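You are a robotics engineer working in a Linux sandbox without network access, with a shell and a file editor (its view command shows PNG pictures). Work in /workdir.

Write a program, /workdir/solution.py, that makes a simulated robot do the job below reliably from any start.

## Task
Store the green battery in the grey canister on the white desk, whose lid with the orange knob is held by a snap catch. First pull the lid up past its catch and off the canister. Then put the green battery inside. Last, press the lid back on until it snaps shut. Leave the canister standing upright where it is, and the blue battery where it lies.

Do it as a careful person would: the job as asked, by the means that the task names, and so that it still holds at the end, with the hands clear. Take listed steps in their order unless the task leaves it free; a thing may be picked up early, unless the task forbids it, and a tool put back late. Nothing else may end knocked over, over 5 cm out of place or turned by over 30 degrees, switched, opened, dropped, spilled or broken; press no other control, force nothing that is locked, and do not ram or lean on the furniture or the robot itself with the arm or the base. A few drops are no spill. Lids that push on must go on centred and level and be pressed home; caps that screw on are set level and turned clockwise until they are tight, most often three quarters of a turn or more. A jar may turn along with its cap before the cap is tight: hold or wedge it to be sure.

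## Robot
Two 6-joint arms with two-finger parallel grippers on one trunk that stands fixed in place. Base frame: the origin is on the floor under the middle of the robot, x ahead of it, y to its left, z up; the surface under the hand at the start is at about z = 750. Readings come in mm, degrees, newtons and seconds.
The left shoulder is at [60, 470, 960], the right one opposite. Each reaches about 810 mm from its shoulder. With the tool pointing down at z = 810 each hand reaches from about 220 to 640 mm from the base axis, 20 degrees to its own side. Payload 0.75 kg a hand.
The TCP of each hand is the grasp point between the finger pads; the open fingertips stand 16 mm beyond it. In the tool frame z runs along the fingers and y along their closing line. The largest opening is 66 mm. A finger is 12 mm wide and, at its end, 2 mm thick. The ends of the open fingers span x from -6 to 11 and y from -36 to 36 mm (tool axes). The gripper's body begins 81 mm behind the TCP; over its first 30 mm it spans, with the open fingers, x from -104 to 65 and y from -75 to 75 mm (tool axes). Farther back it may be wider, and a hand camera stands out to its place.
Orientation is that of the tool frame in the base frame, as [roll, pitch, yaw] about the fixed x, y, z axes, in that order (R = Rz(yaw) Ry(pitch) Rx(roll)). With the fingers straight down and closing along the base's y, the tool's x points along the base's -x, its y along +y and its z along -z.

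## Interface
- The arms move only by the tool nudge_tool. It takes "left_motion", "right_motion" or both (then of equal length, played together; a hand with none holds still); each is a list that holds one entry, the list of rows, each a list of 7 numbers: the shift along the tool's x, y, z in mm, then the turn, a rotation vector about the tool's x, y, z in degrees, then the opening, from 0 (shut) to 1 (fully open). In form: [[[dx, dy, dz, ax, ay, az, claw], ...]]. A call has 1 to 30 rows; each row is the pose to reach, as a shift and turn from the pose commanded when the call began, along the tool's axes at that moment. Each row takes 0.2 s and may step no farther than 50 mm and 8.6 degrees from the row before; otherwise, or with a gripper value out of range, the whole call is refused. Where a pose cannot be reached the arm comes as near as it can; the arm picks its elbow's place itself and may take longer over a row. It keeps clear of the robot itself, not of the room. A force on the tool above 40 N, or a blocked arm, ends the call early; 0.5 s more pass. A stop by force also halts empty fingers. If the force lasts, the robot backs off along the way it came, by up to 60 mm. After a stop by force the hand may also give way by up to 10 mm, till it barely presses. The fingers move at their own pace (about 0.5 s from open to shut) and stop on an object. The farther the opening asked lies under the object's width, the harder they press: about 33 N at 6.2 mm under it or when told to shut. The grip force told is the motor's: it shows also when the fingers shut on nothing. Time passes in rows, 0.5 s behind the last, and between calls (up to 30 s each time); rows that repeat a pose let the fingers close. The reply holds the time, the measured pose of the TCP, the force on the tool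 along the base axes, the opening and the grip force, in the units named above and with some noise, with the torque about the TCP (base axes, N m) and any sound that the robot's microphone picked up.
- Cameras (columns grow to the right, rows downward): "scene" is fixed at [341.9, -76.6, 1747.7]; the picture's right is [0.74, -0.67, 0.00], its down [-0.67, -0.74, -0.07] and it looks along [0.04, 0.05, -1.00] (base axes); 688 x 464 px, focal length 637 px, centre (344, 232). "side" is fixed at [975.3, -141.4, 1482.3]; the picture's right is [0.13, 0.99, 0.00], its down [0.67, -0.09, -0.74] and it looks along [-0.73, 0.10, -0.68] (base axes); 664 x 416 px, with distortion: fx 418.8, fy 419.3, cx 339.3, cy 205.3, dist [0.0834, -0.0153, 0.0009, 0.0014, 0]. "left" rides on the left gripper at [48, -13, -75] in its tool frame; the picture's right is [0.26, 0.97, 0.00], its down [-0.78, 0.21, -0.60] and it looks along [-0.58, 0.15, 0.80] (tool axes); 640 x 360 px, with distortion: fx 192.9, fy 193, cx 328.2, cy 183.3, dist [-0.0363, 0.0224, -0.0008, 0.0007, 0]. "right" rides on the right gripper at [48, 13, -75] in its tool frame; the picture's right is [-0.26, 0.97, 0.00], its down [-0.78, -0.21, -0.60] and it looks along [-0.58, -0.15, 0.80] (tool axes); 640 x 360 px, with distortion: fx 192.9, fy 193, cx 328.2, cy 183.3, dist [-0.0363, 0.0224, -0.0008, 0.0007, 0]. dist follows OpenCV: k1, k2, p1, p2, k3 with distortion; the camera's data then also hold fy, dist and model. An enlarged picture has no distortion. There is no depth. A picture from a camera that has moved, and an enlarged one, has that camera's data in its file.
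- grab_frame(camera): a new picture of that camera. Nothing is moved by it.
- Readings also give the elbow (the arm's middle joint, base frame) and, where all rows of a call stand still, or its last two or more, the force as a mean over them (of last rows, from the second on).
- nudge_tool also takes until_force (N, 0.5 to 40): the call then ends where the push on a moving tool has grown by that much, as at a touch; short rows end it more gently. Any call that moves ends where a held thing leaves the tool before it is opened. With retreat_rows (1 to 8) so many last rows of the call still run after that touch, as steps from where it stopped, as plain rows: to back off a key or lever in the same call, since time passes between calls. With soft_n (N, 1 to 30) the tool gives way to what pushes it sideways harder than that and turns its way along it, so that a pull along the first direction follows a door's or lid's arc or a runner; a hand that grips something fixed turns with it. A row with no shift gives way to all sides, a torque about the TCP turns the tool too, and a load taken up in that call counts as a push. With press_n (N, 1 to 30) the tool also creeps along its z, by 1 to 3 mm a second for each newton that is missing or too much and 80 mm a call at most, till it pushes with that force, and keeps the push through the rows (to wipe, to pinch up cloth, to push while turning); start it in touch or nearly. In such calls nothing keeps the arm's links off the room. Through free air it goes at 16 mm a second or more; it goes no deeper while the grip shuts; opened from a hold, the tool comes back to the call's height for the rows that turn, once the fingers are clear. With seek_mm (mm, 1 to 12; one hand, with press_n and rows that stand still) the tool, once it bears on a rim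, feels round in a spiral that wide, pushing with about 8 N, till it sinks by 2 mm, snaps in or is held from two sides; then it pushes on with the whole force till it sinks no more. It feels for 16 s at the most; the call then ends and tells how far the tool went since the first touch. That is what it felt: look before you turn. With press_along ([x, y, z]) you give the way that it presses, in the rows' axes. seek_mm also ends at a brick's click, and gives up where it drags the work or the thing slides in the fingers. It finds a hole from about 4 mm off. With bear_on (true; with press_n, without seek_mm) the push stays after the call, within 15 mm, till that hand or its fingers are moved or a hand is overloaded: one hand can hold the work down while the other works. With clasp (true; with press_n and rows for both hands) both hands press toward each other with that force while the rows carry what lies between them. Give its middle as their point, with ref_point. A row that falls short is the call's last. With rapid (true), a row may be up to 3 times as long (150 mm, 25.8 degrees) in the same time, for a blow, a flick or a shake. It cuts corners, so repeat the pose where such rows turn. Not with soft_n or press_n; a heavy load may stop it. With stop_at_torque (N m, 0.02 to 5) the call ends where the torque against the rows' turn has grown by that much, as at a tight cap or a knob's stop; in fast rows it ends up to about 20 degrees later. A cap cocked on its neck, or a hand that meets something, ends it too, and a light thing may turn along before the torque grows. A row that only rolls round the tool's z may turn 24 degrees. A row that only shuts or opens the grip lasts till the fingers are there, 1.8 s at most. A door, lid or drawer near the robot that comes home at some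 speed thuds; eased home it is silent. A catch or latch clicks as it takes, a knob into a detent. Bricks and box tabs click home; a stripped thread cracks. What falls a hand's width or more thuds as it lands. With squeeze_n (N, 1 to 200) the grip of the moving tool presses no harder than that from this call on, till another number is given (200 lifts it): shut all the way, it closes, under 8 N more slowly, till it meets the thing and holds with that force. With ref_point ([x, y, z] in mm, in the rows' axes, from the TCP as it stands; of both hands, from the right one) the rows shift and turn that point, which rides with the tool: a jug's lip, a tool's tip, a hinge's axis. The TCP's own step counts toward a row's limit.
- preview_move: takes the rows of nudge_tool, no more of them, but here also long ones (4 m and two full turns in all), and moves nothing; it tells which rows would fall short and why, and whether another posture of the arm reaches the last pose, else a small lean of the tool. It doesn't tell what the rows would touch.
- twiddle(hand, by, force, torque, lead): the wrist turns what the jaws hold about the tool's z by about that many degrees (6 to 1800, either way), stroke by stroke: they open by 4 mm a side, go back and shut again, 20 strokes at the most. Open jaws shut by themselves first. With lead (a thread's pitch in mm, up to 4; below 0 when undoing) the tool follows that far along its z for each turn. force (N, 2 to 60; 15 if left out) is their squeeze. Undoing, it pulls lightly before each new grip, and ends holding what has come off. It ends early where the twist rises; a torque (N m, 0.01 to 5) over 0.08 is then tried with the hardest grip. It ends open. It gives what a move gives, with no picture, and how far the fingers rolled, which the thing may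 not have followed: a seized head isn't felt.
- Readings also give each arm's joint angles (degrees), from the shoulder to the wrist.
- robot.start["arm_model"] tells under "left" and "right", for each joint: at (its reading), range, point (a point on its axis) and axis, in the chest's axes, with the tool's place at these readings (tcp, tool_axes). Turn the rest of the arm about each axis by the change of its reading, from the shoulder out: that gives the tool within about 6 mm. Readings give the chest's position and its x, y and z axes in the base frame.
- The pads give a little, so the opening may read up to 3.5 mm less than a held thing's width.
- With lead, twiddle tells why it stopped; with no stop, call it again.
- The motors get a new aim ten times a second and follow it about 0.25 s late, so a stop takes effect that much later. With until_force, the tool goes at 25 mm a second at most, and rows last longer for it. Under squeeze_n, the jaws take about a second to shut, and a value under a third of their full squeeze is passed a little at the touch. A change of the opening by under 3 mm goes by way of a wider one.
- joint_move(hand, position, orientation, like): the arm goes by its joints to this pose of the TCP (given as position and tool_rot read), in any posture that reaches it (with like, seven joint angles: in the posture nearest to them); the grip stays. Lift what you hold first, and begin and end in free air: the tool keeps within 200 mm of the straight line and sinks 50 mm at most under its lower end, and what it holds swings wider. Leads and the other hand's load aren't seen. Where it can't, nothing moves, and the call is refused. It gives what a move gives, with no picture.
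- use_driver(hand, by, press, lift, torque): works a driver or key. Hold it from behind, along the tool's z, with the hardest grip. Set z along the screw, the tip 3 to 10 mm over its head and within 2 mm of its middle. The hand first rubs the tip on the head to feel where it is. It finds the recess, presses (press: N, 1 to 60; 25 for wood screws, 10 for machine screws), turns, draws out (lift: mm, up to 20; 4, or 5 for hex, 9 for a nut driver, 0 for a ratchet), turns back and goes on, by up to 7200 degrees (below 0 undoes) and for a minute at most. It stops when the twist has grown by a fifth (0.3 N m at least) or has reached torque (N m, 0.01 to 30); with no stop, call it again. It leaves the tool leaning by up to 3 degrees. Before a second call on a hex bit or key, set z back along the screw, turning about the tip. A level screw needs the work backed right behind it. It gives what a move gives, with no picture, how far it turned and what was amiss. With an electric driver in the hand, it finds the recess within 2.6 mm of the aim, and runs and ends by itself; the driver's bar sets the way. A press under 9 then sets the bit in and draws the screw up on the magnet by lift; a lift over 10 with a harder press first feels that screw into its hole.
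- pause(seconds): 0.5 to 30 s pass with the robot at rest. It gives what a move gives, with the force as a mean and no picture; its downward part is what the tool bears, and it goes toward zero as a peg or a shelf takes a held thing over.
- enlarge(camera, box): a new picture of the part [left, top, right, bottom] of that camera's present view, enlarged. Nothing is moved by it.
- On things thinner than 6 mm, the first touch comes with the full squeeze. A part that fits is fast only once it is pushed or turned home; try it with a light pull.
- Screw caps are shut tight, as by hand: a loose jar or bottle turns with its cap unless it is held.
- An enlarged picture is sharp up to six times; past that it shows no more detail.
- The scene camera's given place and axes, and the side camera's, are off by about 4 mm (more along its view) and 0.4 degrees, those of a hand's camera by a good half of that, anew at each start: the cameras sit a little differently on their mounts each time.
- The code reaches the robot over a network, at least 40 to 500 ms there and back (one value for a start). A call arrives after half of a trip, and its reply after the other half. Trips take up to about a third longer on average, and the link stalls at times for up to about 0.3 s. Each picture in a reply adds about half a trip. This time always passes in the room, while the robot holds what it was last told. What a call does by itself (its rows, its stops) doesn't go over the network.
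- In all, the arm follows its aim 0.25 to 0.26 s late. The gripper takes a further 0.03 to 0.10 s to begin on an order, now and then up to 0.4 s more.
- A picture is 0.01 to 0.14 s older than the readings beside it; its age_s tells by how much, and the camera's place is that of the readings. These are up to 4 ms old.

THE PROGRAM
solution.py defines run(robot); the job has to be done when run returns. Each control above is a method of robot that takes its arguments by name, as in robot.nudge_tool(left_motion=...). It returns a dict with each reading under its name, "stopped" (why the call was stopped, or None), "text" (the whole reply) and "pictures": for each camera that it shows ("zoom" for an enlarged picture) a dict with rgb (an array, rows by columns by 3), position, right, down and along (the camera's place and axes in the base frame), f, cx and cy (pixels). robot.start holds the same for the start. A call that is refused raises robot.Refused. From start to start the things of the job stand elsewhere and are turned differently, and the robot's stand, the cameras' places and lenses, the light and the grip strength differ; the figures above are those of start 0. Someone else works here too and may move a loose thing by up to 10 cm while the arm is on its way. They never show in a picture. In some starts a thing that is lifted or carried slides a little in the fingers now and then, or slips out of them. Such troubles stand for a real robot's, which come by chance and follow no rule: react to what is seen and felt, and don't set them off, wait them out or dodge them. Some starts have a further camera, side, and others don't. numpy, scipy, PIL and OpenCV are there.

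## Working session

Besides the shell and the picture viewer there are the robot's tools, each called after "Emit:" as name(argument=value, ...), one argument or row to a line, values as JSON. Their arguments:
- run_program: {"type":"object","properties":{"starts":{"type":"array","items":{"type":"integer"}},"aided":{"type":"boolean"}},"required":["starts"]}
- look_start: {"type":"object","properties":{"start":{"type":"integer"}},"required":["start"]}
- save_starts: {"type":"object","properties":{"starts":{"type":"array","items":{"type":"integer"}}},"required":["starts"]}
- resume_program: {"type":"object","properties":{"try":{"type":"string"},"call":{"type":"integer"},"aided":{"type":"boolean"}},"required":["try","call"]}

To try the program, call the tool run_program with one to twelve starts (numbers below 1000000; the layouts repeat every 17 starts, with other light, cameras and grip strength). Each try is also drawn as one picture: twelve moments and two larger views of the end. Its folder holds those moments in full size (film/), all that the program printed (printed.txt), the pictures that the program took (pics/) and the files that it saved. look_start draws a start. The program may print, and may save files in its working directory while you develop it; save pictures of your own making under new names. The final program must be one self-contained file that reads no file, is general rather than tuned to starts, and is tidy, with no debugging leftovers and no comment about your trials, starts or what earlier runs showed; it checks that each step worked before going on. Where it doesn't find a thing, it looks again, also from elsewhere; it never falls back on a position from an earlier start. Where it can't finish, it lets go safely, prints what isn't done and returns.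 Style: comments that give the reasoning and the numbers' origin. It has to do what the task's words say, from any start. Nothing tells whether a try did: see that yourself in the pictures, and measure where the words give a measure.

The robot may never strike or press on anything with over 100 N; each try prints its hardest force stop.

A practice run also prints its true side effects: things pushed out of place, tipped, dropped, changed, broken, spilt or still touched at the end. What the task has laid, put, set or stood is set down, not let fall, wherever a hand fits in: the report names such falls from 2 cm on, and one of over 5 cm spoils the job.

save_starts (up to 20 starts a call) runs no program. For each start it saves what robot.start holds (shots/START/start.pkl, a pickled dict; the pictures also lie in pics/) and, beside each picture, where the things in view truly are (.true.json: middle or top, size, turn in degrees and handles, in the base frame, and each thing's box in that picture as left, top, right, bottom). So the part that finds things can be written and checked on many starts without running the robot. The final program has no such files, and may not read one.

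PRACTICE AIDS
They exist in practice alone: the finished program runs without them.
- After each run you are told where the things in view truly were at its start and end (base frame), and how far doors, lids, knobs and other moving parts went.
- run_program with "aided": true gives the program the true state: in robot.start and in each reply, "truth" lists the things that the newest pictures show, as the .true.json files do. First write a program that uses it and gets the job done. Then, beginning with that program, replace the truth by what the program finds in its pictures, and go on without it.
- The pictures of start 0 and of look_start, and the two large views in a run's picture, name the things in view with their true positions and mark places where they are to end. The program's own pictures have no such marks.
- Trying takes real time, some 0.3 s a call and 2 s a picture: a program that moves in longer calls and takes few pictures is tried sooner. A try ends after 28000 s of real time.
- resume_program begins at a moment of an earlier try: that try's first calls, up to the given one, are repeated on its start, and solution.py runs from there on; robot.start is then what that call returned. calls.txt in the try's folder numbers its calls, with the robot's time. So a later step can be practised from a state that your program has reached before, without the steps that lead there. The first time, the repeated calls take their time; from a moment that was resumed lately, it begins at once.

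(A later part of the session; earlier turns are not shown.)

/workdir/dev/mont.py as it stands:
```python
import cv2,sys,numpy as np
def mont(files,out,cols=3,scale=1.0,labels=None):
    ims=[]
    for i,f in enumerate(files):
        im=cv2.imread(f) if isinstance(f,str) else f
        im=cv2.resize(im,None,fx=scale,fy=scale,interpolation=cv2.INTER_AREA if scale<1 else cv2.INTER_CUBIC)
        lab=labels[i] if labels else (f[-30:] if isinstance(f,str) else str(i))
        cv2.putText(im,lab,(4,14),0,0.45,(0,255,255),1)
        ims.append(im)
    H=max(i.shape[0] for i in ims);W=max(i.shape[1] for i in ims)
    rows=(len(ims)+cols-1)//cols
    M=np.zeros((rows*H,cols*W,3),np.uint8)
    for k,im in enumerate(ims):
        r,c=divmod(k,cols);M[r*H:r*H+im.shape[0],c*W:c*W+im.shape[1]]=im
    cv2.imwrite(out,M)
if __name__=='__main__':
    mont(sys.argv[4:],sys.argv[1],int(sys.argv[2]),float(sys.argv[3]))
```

View /workdir/view/a.png

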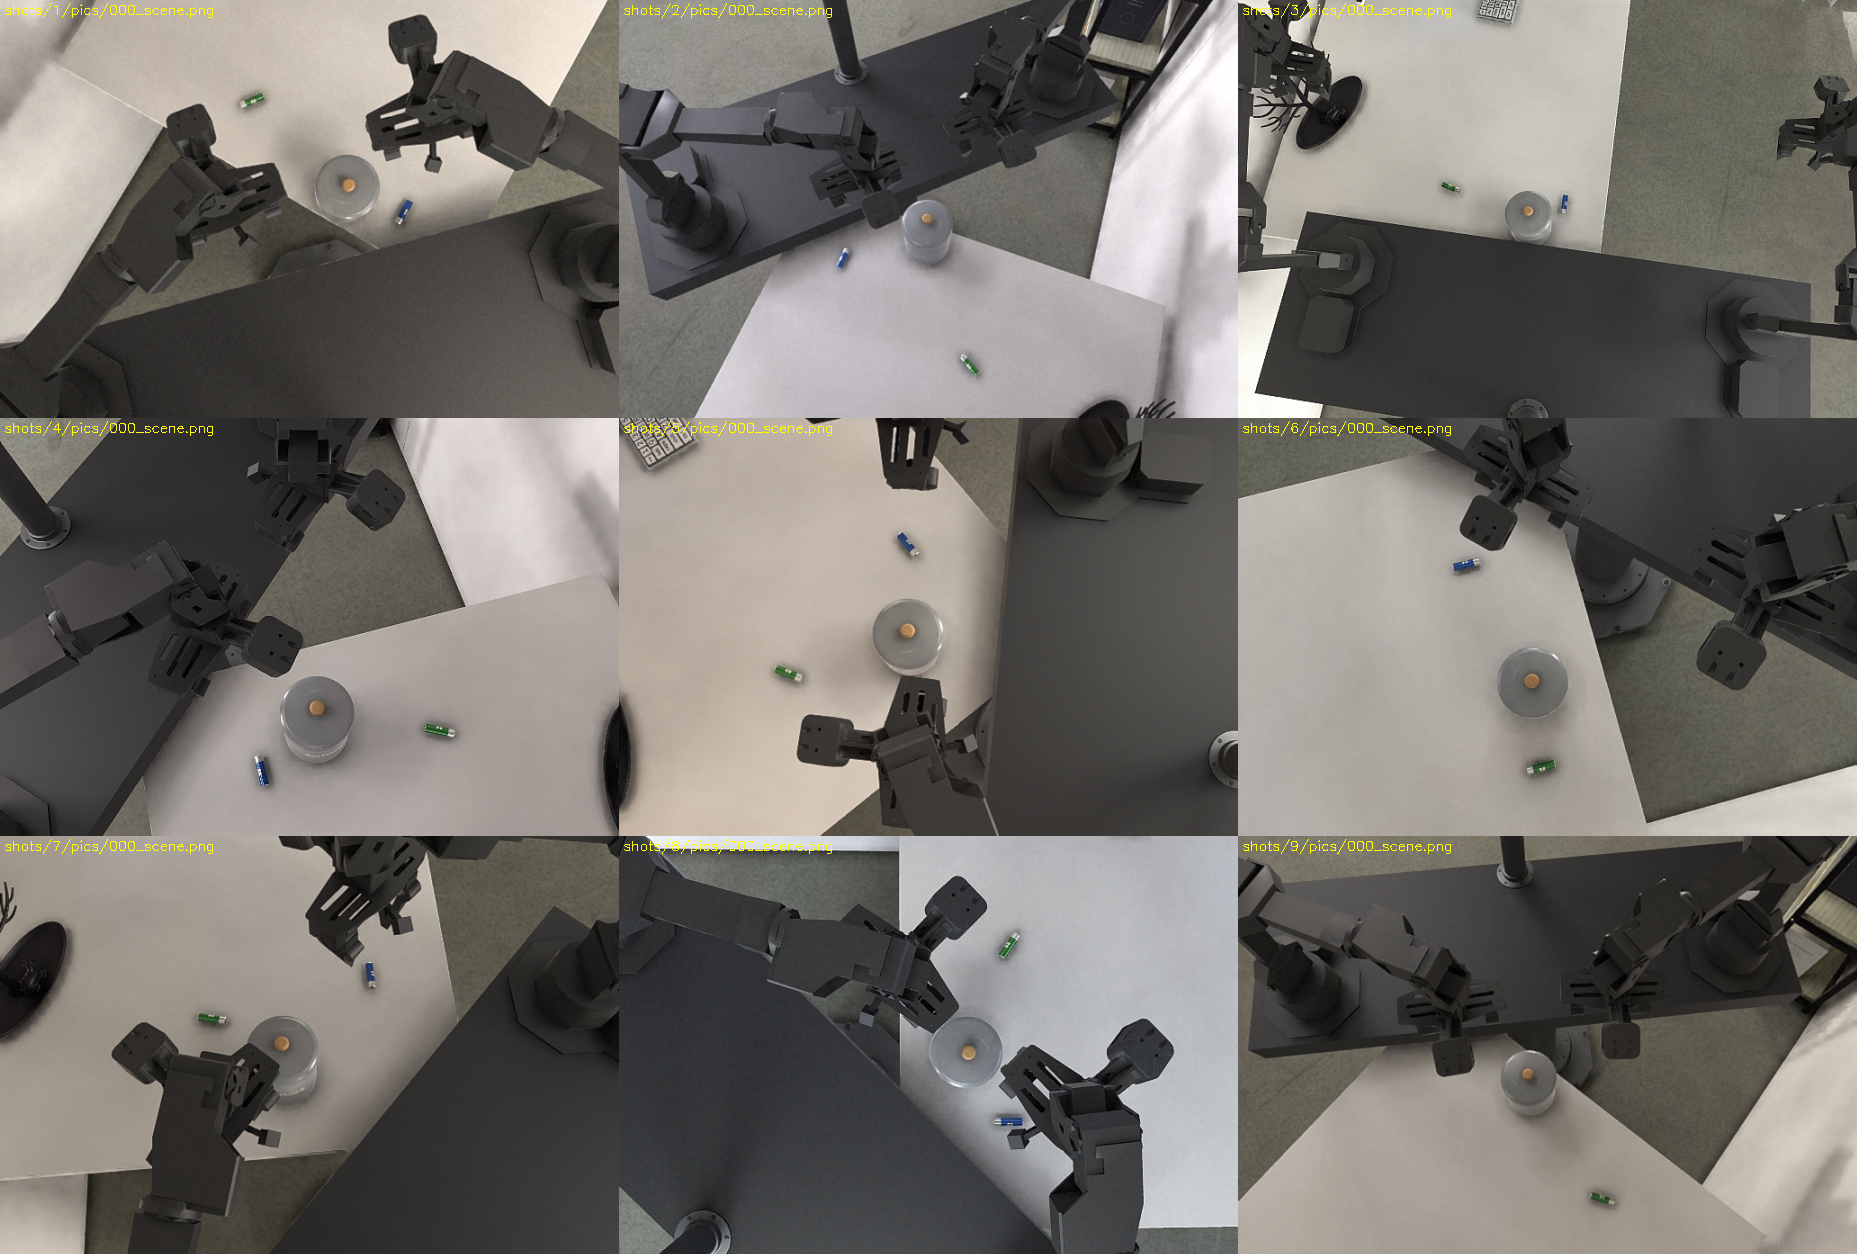

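View /workdir/view/b.png

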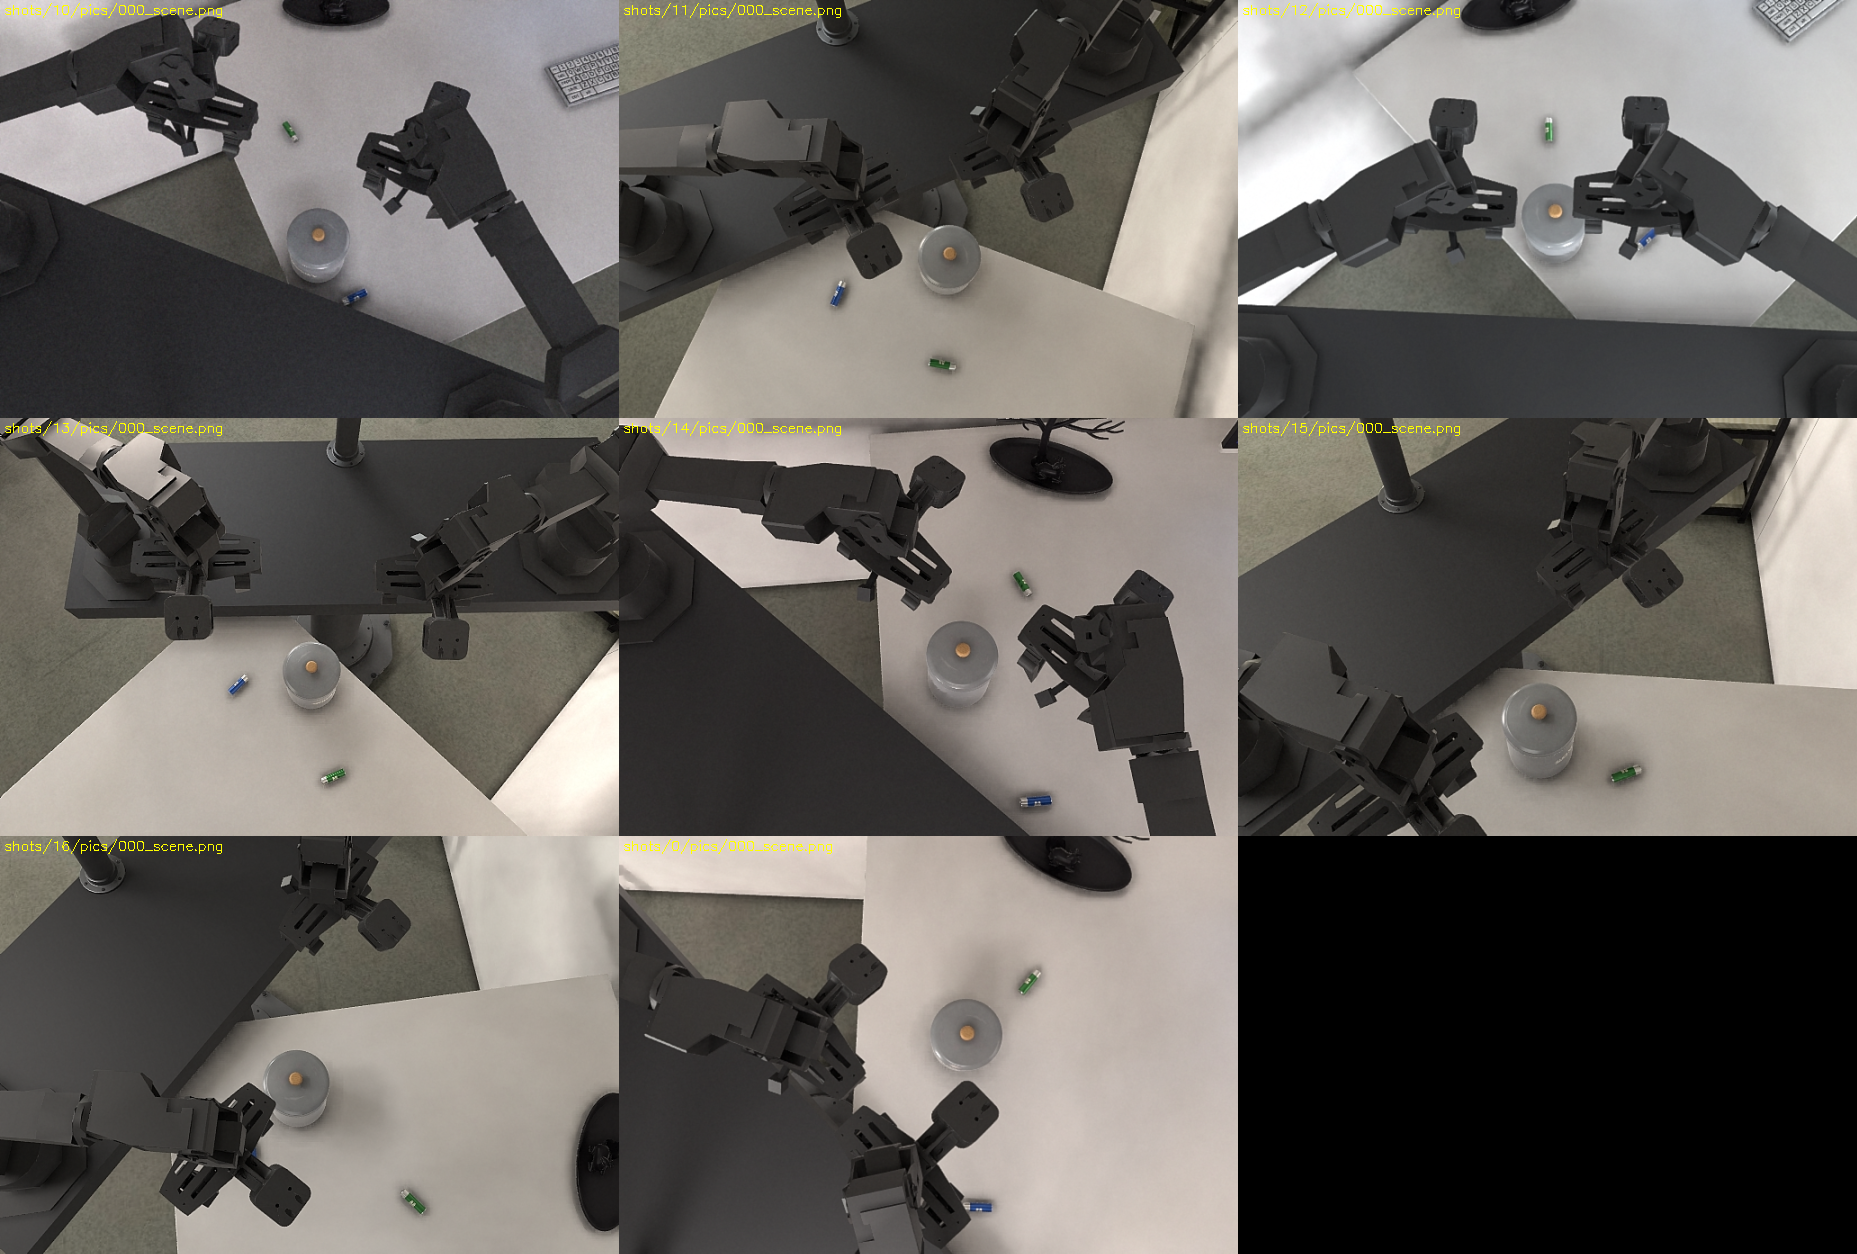

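View /workdir/view/c.png

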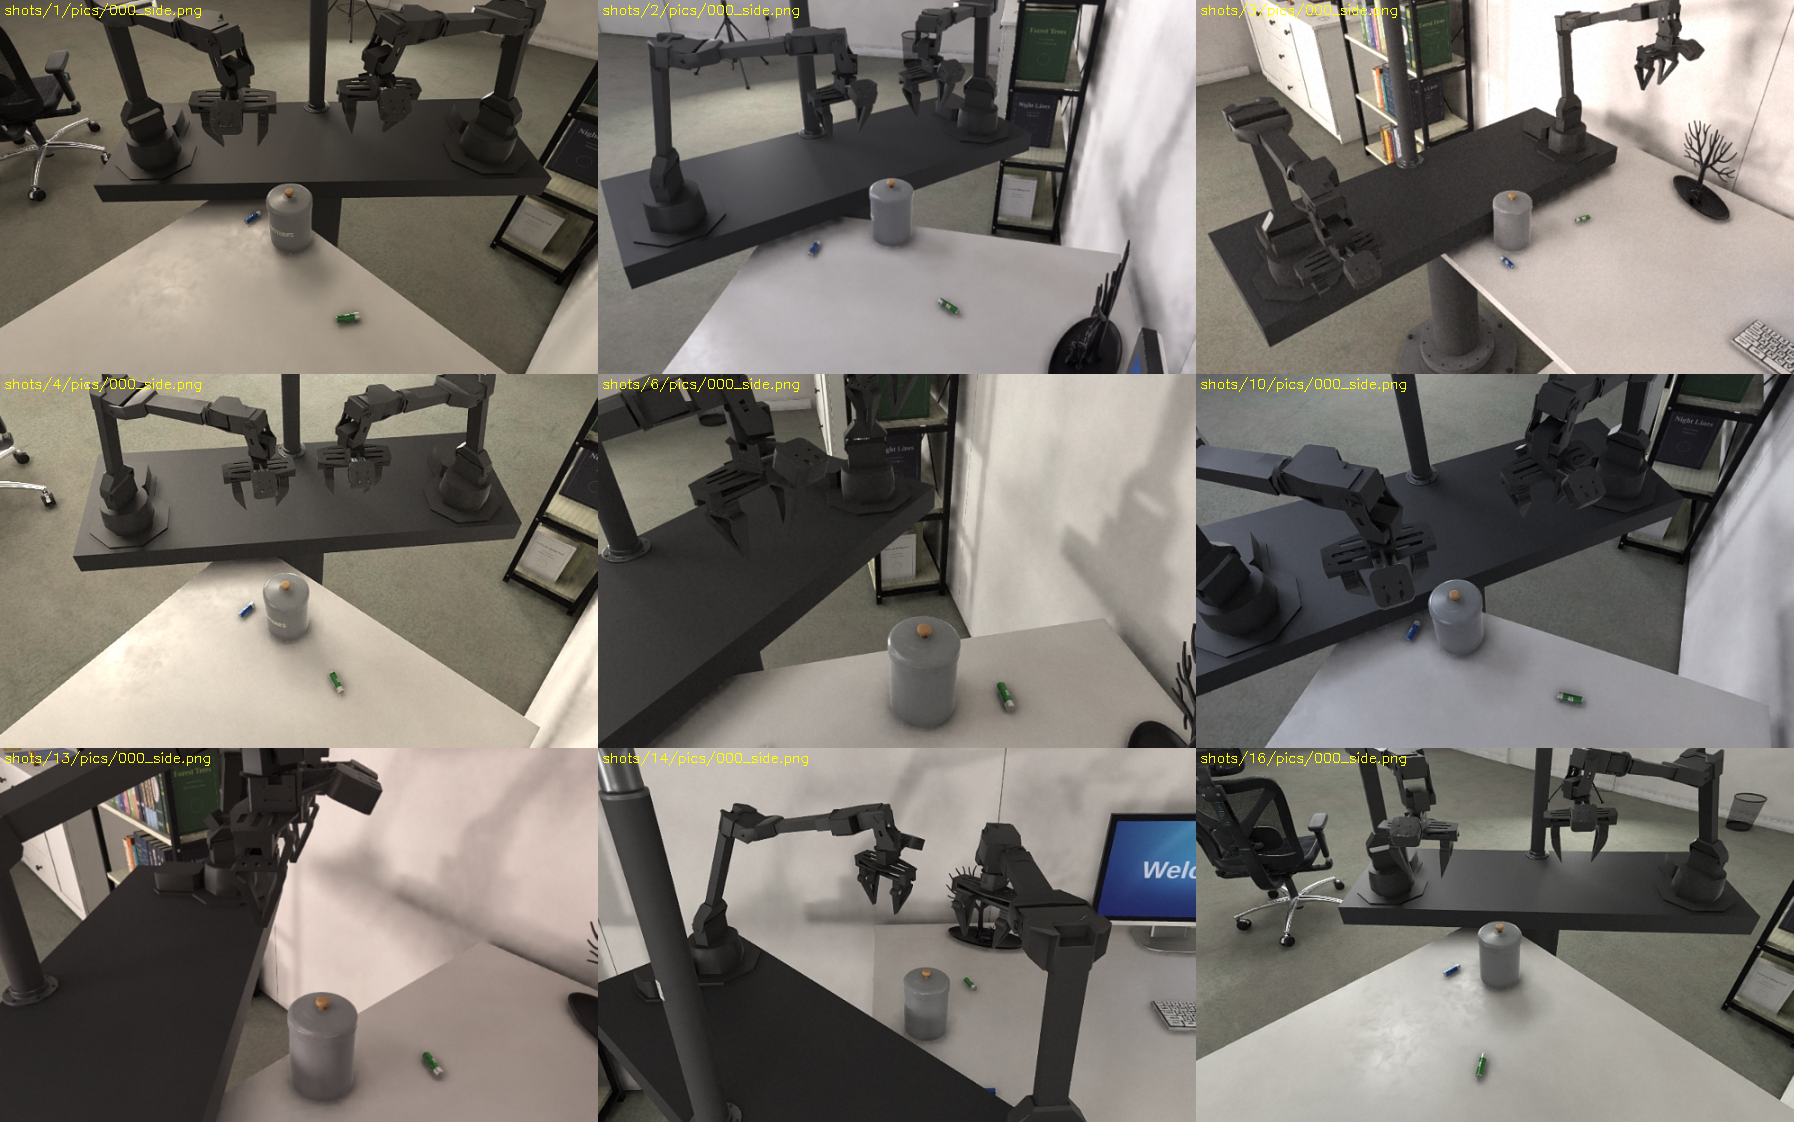

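```bash
cd /workdir && cat > dev/lib0.py <<'E'
import numpy as np, cv2, pickle, json
from scipy.spatial.transform import Rotation as Rot
def Rrpy(r): return Rot.from_euler('xyz', r, degrees=True).as_matrix()
def rv(R): return Rot.from_matrix(R).as_rotvec(degrees=True)
def Rv(v): return Rot.from_rotvec(np.asarray(v,float),degrees=True).as_matrix()
DOWN=np.diag([-1.,1,-1])
def down(yaw): return Rv([0,0,yaw])@DOWN
class Rig:
    def __init__(s,robot):
        s.r=robot; s.last=robot.start
        s.cmd={h:s.pose(h) for h in('left','right')}
        s.claw={h:(1.0 if s.last[h+'_grip_width']>60 else 0.0) for h in('left','right')}
        s.log=[]
    def pose(s,h): return np.array(s.last[h+'_position'],float),Rrpy(s.last[h+'_tool_rot'])
    def show(s,h,tag=''):
        L=s.last
        print(tag,h,'t',L['time'],'p',L[h+'_position'],'r',L[h+'_tool_rot'],'cmd',np.round(s.cmd[h][0],1),'F',L[h+'_wrist_force'],'w',L[h+'_grip_width'],'g',L[h+'_finger_force'],'stop',L['stopped'],{k:v for k,v in L.items() if not k.startswith(('left_','right_','chest')) and k not in('text','pictures','time','stopped','truth','arm_model')})
    def truth(s):
        for o in s.last.get('truth',[]) if isinstance(s.last.get('truth',[]),list) else s.last['truth']['things']:
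            print('    T',o['name'],o['centre'],o['yaw'],o['tilt'],o['foot_top_z'])
    def move(s,h,p=None,R=None,claw=None,step=30,astep=7,hold=0,**kw):
        p0,R0=s.cmd[h]
        p=p0 if p is None else np.array(p,float); R=R0 if R is None else R
        if claw is not None: s.claw[h]=claw
        d=R0.T@(p-p0); a=rv(R0.T@R)
        n=int(max(1,np.ceil(np.linalg.norm(d)/step),np.ceil(np.linalg.norm(a)/astep)))
        rows=[[*map(float,d*(i+1)/n),*map(float,a*(i+1)/n),s.claw[h]] for i in range(n)]
        rows+= [rows[-1]]*hold
        s.last=s.r.nudge_tool(**{h+'_motion':[rows]},**kw)
        s.cmd[h]=(p,R)
        return s.last
    def goto(s,h,p,R,tol=0.7,n=4,**kw):
        p=np.array(p,float)
        pm,Rm=s.pose(h); pc,Rc=s.cmd[h]
        s.move(h,p,R,**kw); s.show(h,'goto')
        for i in range(n):
            pm,Rm=s.pose(h); pc,Rc=s.cmd[h]
            if np.linalg.norm(p-pm)<tol and np.linalg.norm(rv(R@Rm.T))<0.5: break
            s.move(h,pc+p-pm,R@Rm.T@Rc); s.show(h,' fix')
    def zoom(s,cam,P,half,name=None):
        pic=s.r.start['pictures'][cam]
        u,v=project(pic,P)
        r=s.r.enlarge(camera=cam,box=[int(u-half),int(v-half),int(u+half),int(v+half)])
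        return r
def project(c,P):
    d=np.asarray(P,float)-c['position']
    x,y,z=d@c['right'],d@c['down'],d@c['along']
    x=x/z;y=y/z
    if 'dist' in c:
        k1,k2,p1,p2,k3=c['dist'];r2=x*x+y*y;g=1+k1*r2+k2*r2*r2+k3*r2**3
        x,y=x*g+2*p1*x*y+p2*(r2+2*x*x),y*g+p1*(r2+2*y*y)+2*p2*x*y
    return np.stack([c['cx']+c['f']*x,c['cy']+c.get('fy',c['f'])*y],-1)
E
cat > dev/e1.py <<'E'
def run(robot):
    g=Rig(robot)
    print(robot.start['truth'])
    C=np.array([433,-62,0.])
    r=g.zoom('side',C+[0,0,840],50); print(r['text']); print({k:(v if k!='rgb' else v.shape) for k,v in r['pictures']['zoom'].items()})
    r=g.zoom('scene',C+[0,0,890],55); print({k:(v if k!='rgb' else v.shape) for k,v in r['pictures']['zoom'].items()})
    g.zoom('side',g.pose('left')[0]+[0,0,40],55)
    g.goto('right',[300,-330,1050],down(0),n=0)
    print(g.last['text'], list(g.last['pictures']))
    g.goto('left',C+[0,0,980],down(0))
    g.goto('left',C+[0,0,935],down(0))
    g.zoom('side',C+[0,0,920],45)
    robot.grab_frame(camera='left')
E
cat dev/lib0.py dev/e1.py > solution.py
```

```text
(no output)
```

Emit:
run_program(
  starts=[0],
  aided=true,
)

```text
start 0: the program ran to its end; ended at 21 s after 16 calls; force stops 0; side effects: none; picture: runs/002_start0/film.png
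truly, at the start (base frame, mm): canister middle [433.0, -62.0, 817.0], turned -67.0 degrees; aa battery middle [592.0, -67.0, 757.0], turned -172.0 degrees; lid middle [433.0, -62.0, 893.0], turned -67.0 degrees; aa battery middle [259.0, -290.0, 757.0], turned -45.0 degrees
truly, at the end (base frame, mm): canister middle [433.0, -62.0, 817.0], turned -67.0 degrees; aa battery middle [592.0, -67.0, 757.0], turned -172.0 degrees; lid middle [433.0, -62.0, 893.0], turned -67.0 degrees; aa battery middle [259.0, -290.0, 757.0], turned -45.0 degrees
.8] r [179.8, -0.1, -180.0] cmd [ 614.8 -208.3  871.5] F [-4.1, 5.7, -0.6] w 65.9 g 0.1 stop None {'left hand out of reach, approached as far as the arm can': 'row 1 (row 1: the arm is stretched; short by 24.0 mm and 0.0 degrees)', "left joints allow a turn about the tool's z of": [230.0, -110.0]}
 fix left t 7.4 p [344.4, 9.9, 1033.4] r [180.0, 0.0, -180.0] cmd [ 703.8 -280.6  818.7] F [-3.8, 4.1, 1.1] w 65.9 g 0.1 stop None {'left hand out of reach, approached as far as the arm can': 'row 1 (row 1: the arm is stretched; short by 24.0 mm and 0.0 degrees)', "left joints allow a turn about the tool's z of": [230.0, -110.0]}
 fix left t 8.3 p [345.2, 9.9, 1032.1] r [180.0, 0.0, -180.0] cmd [ 792.4 -352.5  765.3] F [-3.0, 3.0, 1.8] w 65.9 g 0.0 stop None {'left hand out of reach, approached as far as the arm can': 'row 1 (row 1: the arm is stretched; short by 24.0 mm and 0.0 degrees)', "left joints allow a turn about the tool's z of": [230.0, -110.0]}
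goto left t 12.6 p [-14.8, 291.6, 1203.1] r [178.6, 0.6, -180.0] cmd [433. -62. 935.] F [0.2, -0.9, -9.2] w 65.9 g 0.0 stop None {"left joints allow a turn about the tool's z of": [280.0, -60.0]}
 fix left t 17.3 p [370.2, -3.2, 961.1] r [179.5, -1.8, -179.9] cmd [ 880.8 -415.6  666.9] F [2.5, -5.3, 2.9] w 65.9 g 0.0 stop None {'left hand out of reach, approached as far as the arm can': 'row 20 (row 20: the arm is stretched; short by 29.0 mm and 0.0 degrees)', "left joints allow a turn about the tool's z of": [230.0, -110.0]}
 fix left t 18.2 p [373.6, -7.1, 973.4] r [-178.3, -0.4, -179.9] cmd [ 943.6 -474.4  640.8] F [-0.3, 0.0, 3.4] w 65.9 g 0.2 stop None {'left hand out of reach, approached as far as the arm can': 'row 1 (row 1: the arm is stretched; short by 28.0 mm and 1.0 degrees)', "left joints allow a turn about the tool's z of": [230.0, -110.0]}
 fix left t 19.1 p [372.6, -4.8, 965.8] r [-179.7, -1.2, -179.9] cmd [1003.  -529.3  602.4] F [-0.9, 0.7, 1.8] w 65.9 g 0.0 stop None {'left hand out of reach, approached as far as the arm can': 'row 1 (row 1: the arm is stretched; short by 29.0 mm and 1.0 degrees)', "left joints allow a turn about the tool's z of": [230.0, -110.0]}
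 fix left t 20.1 p [372.6, -4.8, 965.7] r [-179.7, -1.2, -179.9] cmd [1063.4 -586.5  571.6] F [-2.7, 2.9, 2.7] w 65.9 g 0.1 stop None {'left hand out of reach, approached as far as the arm can': 'row 1 (row 1: the arm is stretched; short by 28.0 mm and 0.0 degrees)', "left joints allow a turn about the tool's z of": [230.0, -110.0]}
```

```bash
cd /workdir && ls runs/002_start0 runs/002_start0/pics; cut -c1-420 runs/002_start0/printed.txt | head -70; head -c 1500 runs/002_start0/calls.txt
```

```text
runs/002_start0:
calls.txt
film
film.png
pics
printed.txt
solution.py

runs/002_start0/pics:
000_left.json
000_left.png
000_right.json
000_right.png
000_scene.json
000_scene.png
000_side.json
000_side.png
001_zoom.json
001_zoom.png
002_zoom.json
002_zoom.png
003_zoom.json
003_zoom.png
018_zoom.json
018_zoom.png
019_left.json
019_left.png
[{'name': 'canister', 'centre': [433.0, -62.0, 817.0], 'size': [106.0, 106.0, 135.0], 'yaw': -67.0, 'tilt': 0, 'foot_top_z': [750.0, 885.0]}, {'name': 'aa battery', 'centre': [592.0, -67.0, 757.0], 'size': [50.0, 14.0, 15.0], 'yaw': -172.0, 'tilt': 0, 'foot_top_z': [750.0, 764.0]}, {'name': 'lid', 'centre': [433.0, -62.0, 893.0], 'size': [112.0, 112.0, 44.0], 'yaw': -67.0, 'tilt': 0, 'foot_top_z': [871.0, 915.0], 'ha
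4.18 times; it has an f, cx and cy of its own
{'position': array([ 975.3, -141.4, 1482.3]), 'right': array([0.1325, 0.9912, 0.    ]), 'down': array([ 0.6703, -0.0896, -0.7367]), 'along': array([-0.7302,  0.0976, -0.6763]), 'f': 1750.4, 'cx': 320.7, 'cy': -3.1, 'age_s': 0.048, 'rgb': (415, 664, 3)}
{'position': array([ 341.9,  -76.6, 1747.7]), 'right': array([ 0.7395, -0.6731,  0.    ]), 'down': array([-0.6717, -0.7379, -0.0653]), 'along': array([ 0.044 ,  0.0483, -0.9979]), 'f': 2688.7, 'cx': 166.8, 'cy': 282.6, 'age_s': 0.041, 'rgb': (464, 688, 3)}
goto right t 3.3 p [299.0, -328.1, 1045.5] r [-180.0, -0.9, 179.9] cmd [ 300. -330. 1050.] F [10.8, 7.1, 5.9] w 65.9 g 0.1 stop None {"right joints allow a turn about the tool's z of": [140.0, -200.0]}
time: 3.3
left_position: [284.8, 55.1, 1069.6]
left_tool_rot: [179.4, -0.3, 179.9]
left_wrist_force: [5.3, -8.5, 7.5]
left_wrist_torque: [0.3, 0.21, -0.03]
left_grip_width: 65.9
left_finger_force: 0.1
left_joint angles: [61.5, 25.1, 0.0, 52.8, 0.0, 102.8, 61.4]
left_elbow: [146.1, 310.9, 1206.0]
right_position: [299.0, -328.1, 1045.5]
right_tool_rot: [-180.0, -0.9, 179.9]
right_wrist_force: [10.8, 7.1, 5.9]
right_wrist_torque: [-0.33, 0.34, -0.02]
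right_grip_width: 65.9
right_finger_force: 0.1
right_joint angles: [30.4, -14.7, 0.0, 108.5, 0.4, 87.0, 30.4]
right_elbow: [44.0, -479.1, 1265.1]
right joints allow a turn about the tool's z of: [140.0, -200.0]
chest position: [0.2, -0.1, 960.2]
chest axes: [[1.0, 0.0, 0.0], [0.0, 1.0, 0.0], [0.0, 0.0, 1.0]] []
goto left t 4.7 p [341.5, 11.7, 1033.7] r [179.4, -0.3, 180.0] cmd [433. -62. 980.] F [-7.0, 10.2, -2.0] w 65.9 g 0.0 stop None {'left hand out of reach, approached as far as the arm can': 'row 3 (row 3: the arm is stretched; short by 8.0 mm and 0.0 degrees)', "left joints allow a turn about the tool's z of": [230.0, -110.0]}
 fix left t 5.6 p [342.7, 10.6, 1034.8] r [179.9, -0.1, -180.0] cmd [ 524.5 -135.7  926.3] F [-4.1, 8.5, -2.6] w 65.9 g 0.0 stop None {'left hand out of reach, approached as far as the arm can': 'row 1 (row 1: the arm is stretched; short by 25.0 mm and 0.0 degrees)', "left joints allow a turn about the tool's z of": [230.0, -110.0]}
 fix left t 6.5 p [344.0, 10.3, 1032.8] r [179.8, -0.1, -180.0] cmd [ 614.8 -208.3  871.5] F [-4.1, 5.7, -0.6] w 65.9 g 0.1 stop None {'left hand out of reach, approached as far as the arm can': 'row 1 (row 1: the arm is stretched; short by 24.0 mm and 0.0 degrees)', "left joints allow a turn about the tool's z of": [230.0, -110.0]}
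 fix left t 7.4 p [344.4, 9.9, 1033.4] r [180.0, 0.0, -180.0] cmd [ 703.8 -280.6  818.7] F [-3.8, 4.1, 1.1] w 65.9 g 0.1 stop None {'left hand out of reach, approached as far as the arm can': 'row 1 (row 1: the arm is stretched; short by 24.0 mm and 0.0 degrees)', "left joints allow a turn about the tool's z of": [230.0, -110.0]}
 fix left t 8.3 p [345.2, 9.9, 1032.1] r [180.0, 0.0, -180.0] cmd [ 792.4 -352.5  765.3] F [-3.0, 3.0, 1.8] w 65.9 g 0.0 stop None {'left hand out of reach, approached as far as the arm can': 'row 1 (row 1: the arm is stretched; short by 24.0 mm and 0.0 degrees)', "left joints allow a turn about the tool's z of": [230.0, -110.0]}
goto left t 12.6 p [-14.8, 291.6, 1203.1] r [178.6, 0.6, -180.0] cmd [433. -62. 935.] F [0.2, -0.9, -9.2] w 65.9 g 0.0 stop None {"left joints allow a turn about the tool's z of": [280.0, -60.0]}
 fix left t 17.3 p [370.2, -3.2, 961.1] r [179.5, -1.8, -179.9] cmd [ 880.8 -415.6  666.9] F [2.5, -5.3, 2.9] w 65.9 g 0.0 stop None {'left hand out of reach, approached as far as the arm can': 'row 20 (row 20: the arm is stretched; short by 29.0 mm and 0.0 degrees)', "left joints allow a turn about the tool's z of": [230.0, -110.0]}
 fix left t 18.2 p [373.6, -7.1, 973.4] r [-178.3, -0.4, -179.9] cmd [ 943.6 -474.4  640.8] F [-0.3, 0.0, 3.4] w 65.9 g 0.2 stop None {'left hand out of reach, approached as far as the arm can': 'row 1 (row 1: the arm is stretched; short by 28.0 mm and 1.0 degrees)', "left joints allow a turn about the tool's z of": [230.0, -110.0]}
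 fix left t 19.1 p [372.6, -4.8, 965.8] r [-179.7, -1.2, -179.9] cmd [1003.  -529.3  602.4] F [-0.9, 0.7, 1.8] w 65.9 g 0.0 stop None {'left hand out of reach, approached as far as the arm can': 'row 1 (row 1: the arm is stretched; short by 29.0 mm and 1.0 degrees)', "left joints allow a turn about the tool's z of": [230.0, -110.0]}
 fix left t 20.1 p [372.6, -4.8, 965.7] r [-179.7, -1.2, -179.9] cmd [1063.4 -586.5  571.6] F [-2.7, 2.9, 2.7] w 65.9 g 0.1 stop None {'left hand out of reach, approached as far as the arm can': 'row 1 (row 1: the arm is stretched; short by 28.0 mm and 0.0 degrees)', "left joints allow a turn about the tool's z of": [230.0, -110.0]}
1 0.2 s enlarge
2 0.5 s enlarge
3 0.8 s enlarge
4 3.3 s nudge_tool
5 4.7 s nudge_tool
6 5.6 s nudge_tool
7 6.5 s nudge_tool
8 7.4 s nudge_tool
9 8.3 s nudge_tool
10 12.6 s nudge_tool
11 17.3 s nudge_tool
12 18.2 s nudge_tool
13 19.1 s nudge_tool
14 20.1 s nudge_tool
15 20.2 s enlarge
16 20.5 s grab_frame
```

View /workdir/runs/002_start0/film.png

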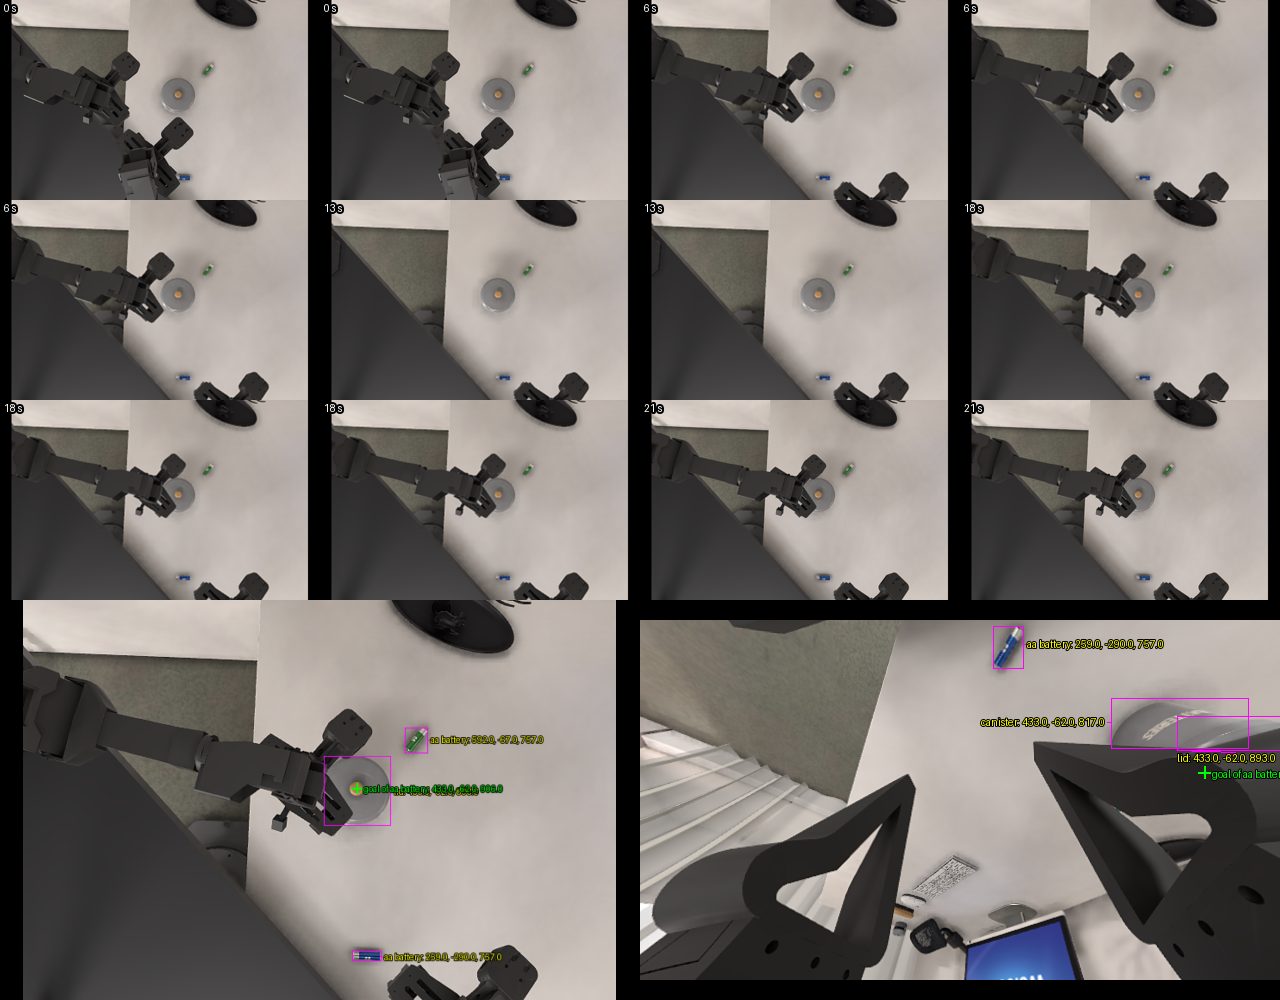

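```bash
cd /workdir && python3 dev/mont.py view/a.png 2 1.2 runs/002_start0/pics/00[123]_zoom.png runs/002_start0/pics/018_zoom.png
python3 -c "
import pickle,json,glob,numpy as np
for s in range(17):
    t=json.load(open(f'shots/{s}/pics/000_scene.true.json'))['things']
    out=[]
    for o in t:
        if o['name'] in('canister','aa battery') and not(o['name']=='aa battery' and o['yaw']==-45):
            c=np.array(o['centre'][:2])
            dl=c-[60,470];dr=c-[60,-470]
            out.append('%s %s L %.0f R %.0f'%(o['name'][:3],c,np.hypot(*dl),np.hypot(*dr)))
            if o['name']!='canister': out.append('rel yaw L %.0f R %.0f'%(tuple((o['yaw']-np.degrees(np.arctan2(d[1],d[0]))+90)%180-90 for d in(dl,dr))))
    print(s,' | '.join(out))
"
```

```text
0 can [433. -62.] L 650 R 553 | aa  [592. -67.] L 756 R 667 | rel yaw L 53 R -29
1 can [294. -88.] L 605 R 448 | aa  [521.  36.] L 633 R 685 | rel yaw L -38 R 51
2 can [296.  -7.] L 532 R 520 | aa  [587. -41.] L 734 R 680 | rel yaw L 59 R -24
3 can [236.  65.] L 442 R 563 | aa  [308. 289.] L 307 R 798 | rel yaw L -68 R 4
4 can [383. -63.] L 623 R 520 | aa  [562.  39.] L 662 R 715 | rel yaw L 59 R -27
5 can [ 327. -132.] L 659 R 431 | aa  [531. -57.] L 707 R 626 | rel yaw L 34 R -55
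6 can [469.  57.] L 581 R 667 | aa  [582. 136.] L 620 R 800 | rel yaw L -13 R 85
7 can [352. -74.] L 617 R 492 | aa  [521. -68.] L 708 R 612 | rel yaw L 80 R -10
8 can [294. -86.] L 603 R 450 | aa  [488. -18.] L 649 R 622 | rel yaw L 60 R -36
9 can [315. -18.] L 551 R 519 | aa  [557. 107.] L 615 R 762 | rel yaw L -77 R 18
10 can [261. -76.] L 582 R 442 | aa  [494.  74.] L 588 R 696 | rel yaw L -86 R 1
11 can [333.   5.] L 539 R 548 | aa  [496. -79.] L 701 R 586 | rel yaw L -72 R 14
12 can [337.   0.] L 546 R 546 | aa  [547.  20.] L 663 R 691 | rel yaw L 47 R -41
13 can [328. -89.] L 620 R 466 | aa  [518. -49.] L 692 R 622 | rel yaw L -20 R 68
14 can [313. -38.] L 568 R 501 | aa  [525. -17.] L 673 R 649 | rel yaw L -67 R 23
15 can [ 327. -106.] L 635 R 451 | aa  [452. -33.] L 638 R 587 | rel yaw L -60 R 20
16 can [ 358. -113.] L 655 R 465 | aa  [ 632. -138.] L 835 R 661 | rel yaw L 40 R -37
```

View /workdir/view/a.png

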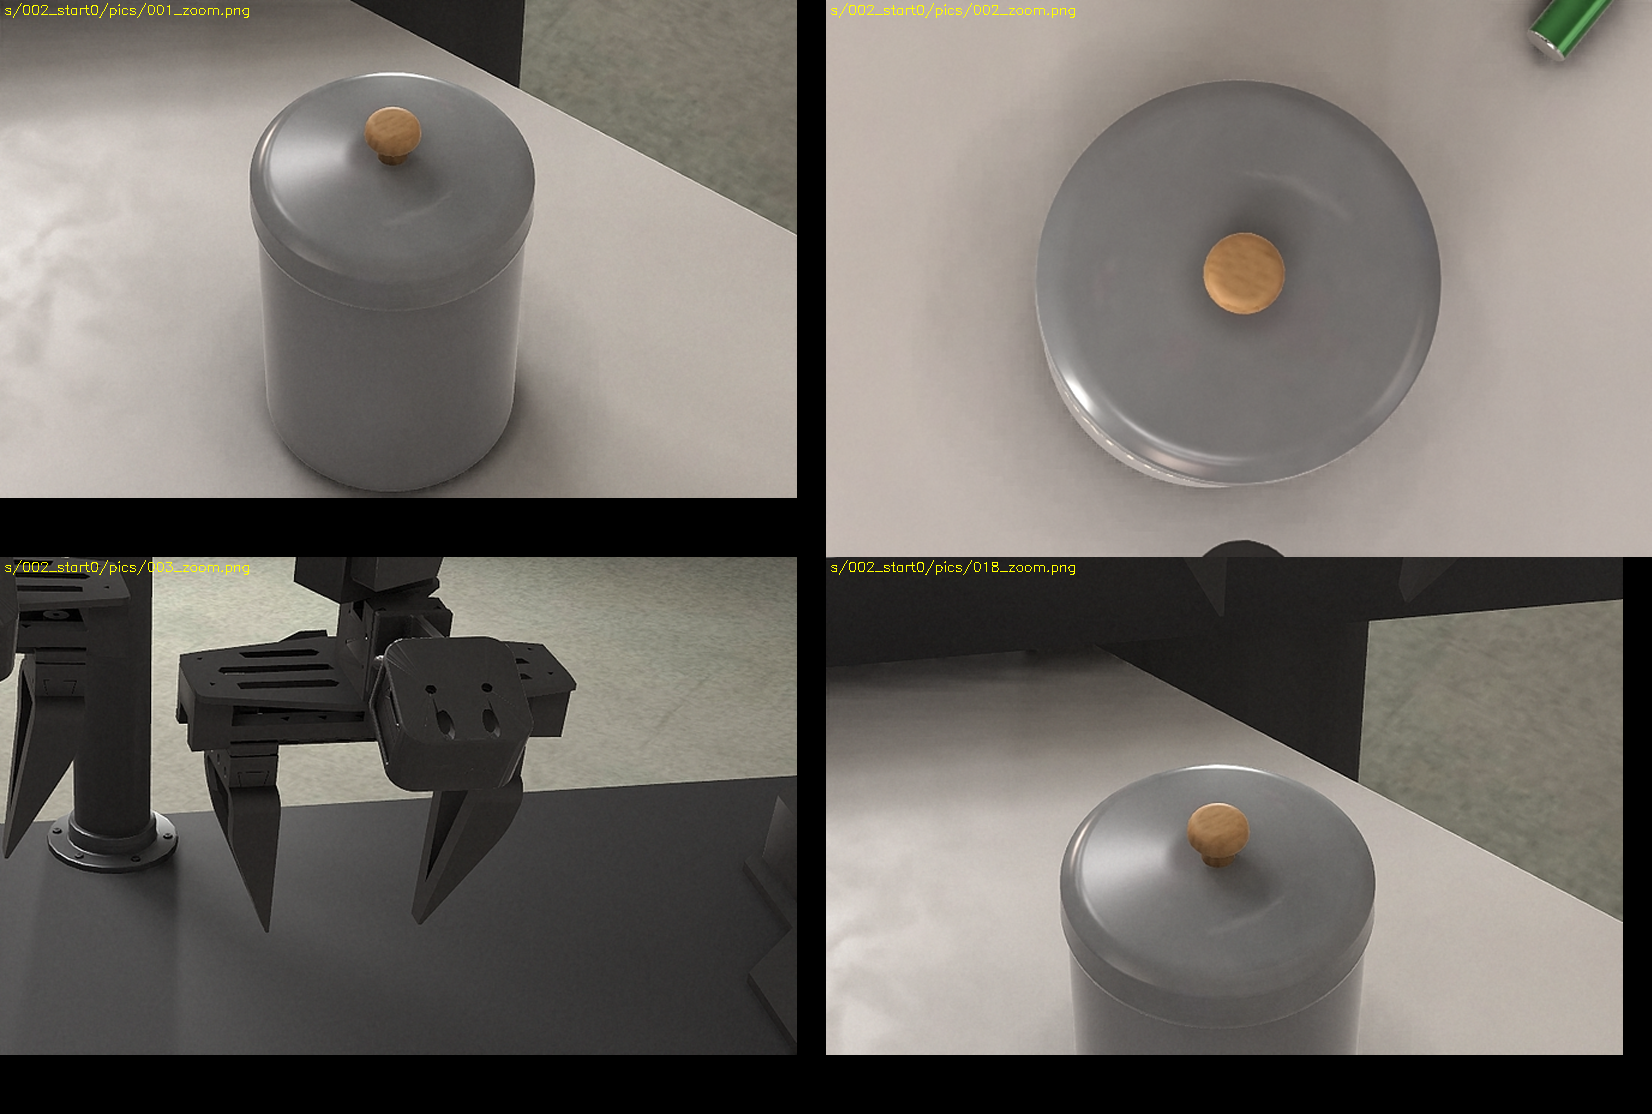

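```bash
cd /workdir && sed -i "s/if not k.startswith(('left_','right_','chest'))/if not k.startswith(('left_','right_','chest')) and 'joints allow' not in k/" dev/lib0.py && cat > dev/e2.py <<'E'
def run(robot):
    g=Rig(robot)
    C=np.array([294,-86,0.])
    g.goto('left',[300,250,1070],down(0),n=0)
    R=down(58)
    g.goto('right',C+[0,0,1000],R,n=2)
    robot.grab_frame(camera='right')
    g.goto('right',C+[0,0,945],R,n=2)
    robot.grab_frame(camera='right')
    g.zoom('side',C+[0,0,920],35)
    g.goto('right',C+[0,0,915],R,n=3)
    robot.grab_frame(camera='right')
    g.zoom('side',C+[0,0,920],35)
    g.move('right',claw=0,hold=3); g.show('right','closed')
    g.last=robot.grab_frame(camera='right'); print(g.last.keys()); g.truth()
    g.zoom('side',C+[0,0,920],35)
    for i in range(10):
        g.move('right',g.cmd['right'][0]+[0,0,4],step=2); g.show('right','pull')
        g.last=robot.grab_frame(camera='side'); 
        print([ (o['name'],o['centre'],o['tilt']) for o in g.last['truth'] if o['name'] in('lid','canister')])
    g.zoom('side',C+[0,0,880],45)
    robot.grab_frame(camera='right')
E
cat dev/lib0.py dev/e2.py > solution.py
```

```text
(no output)
```

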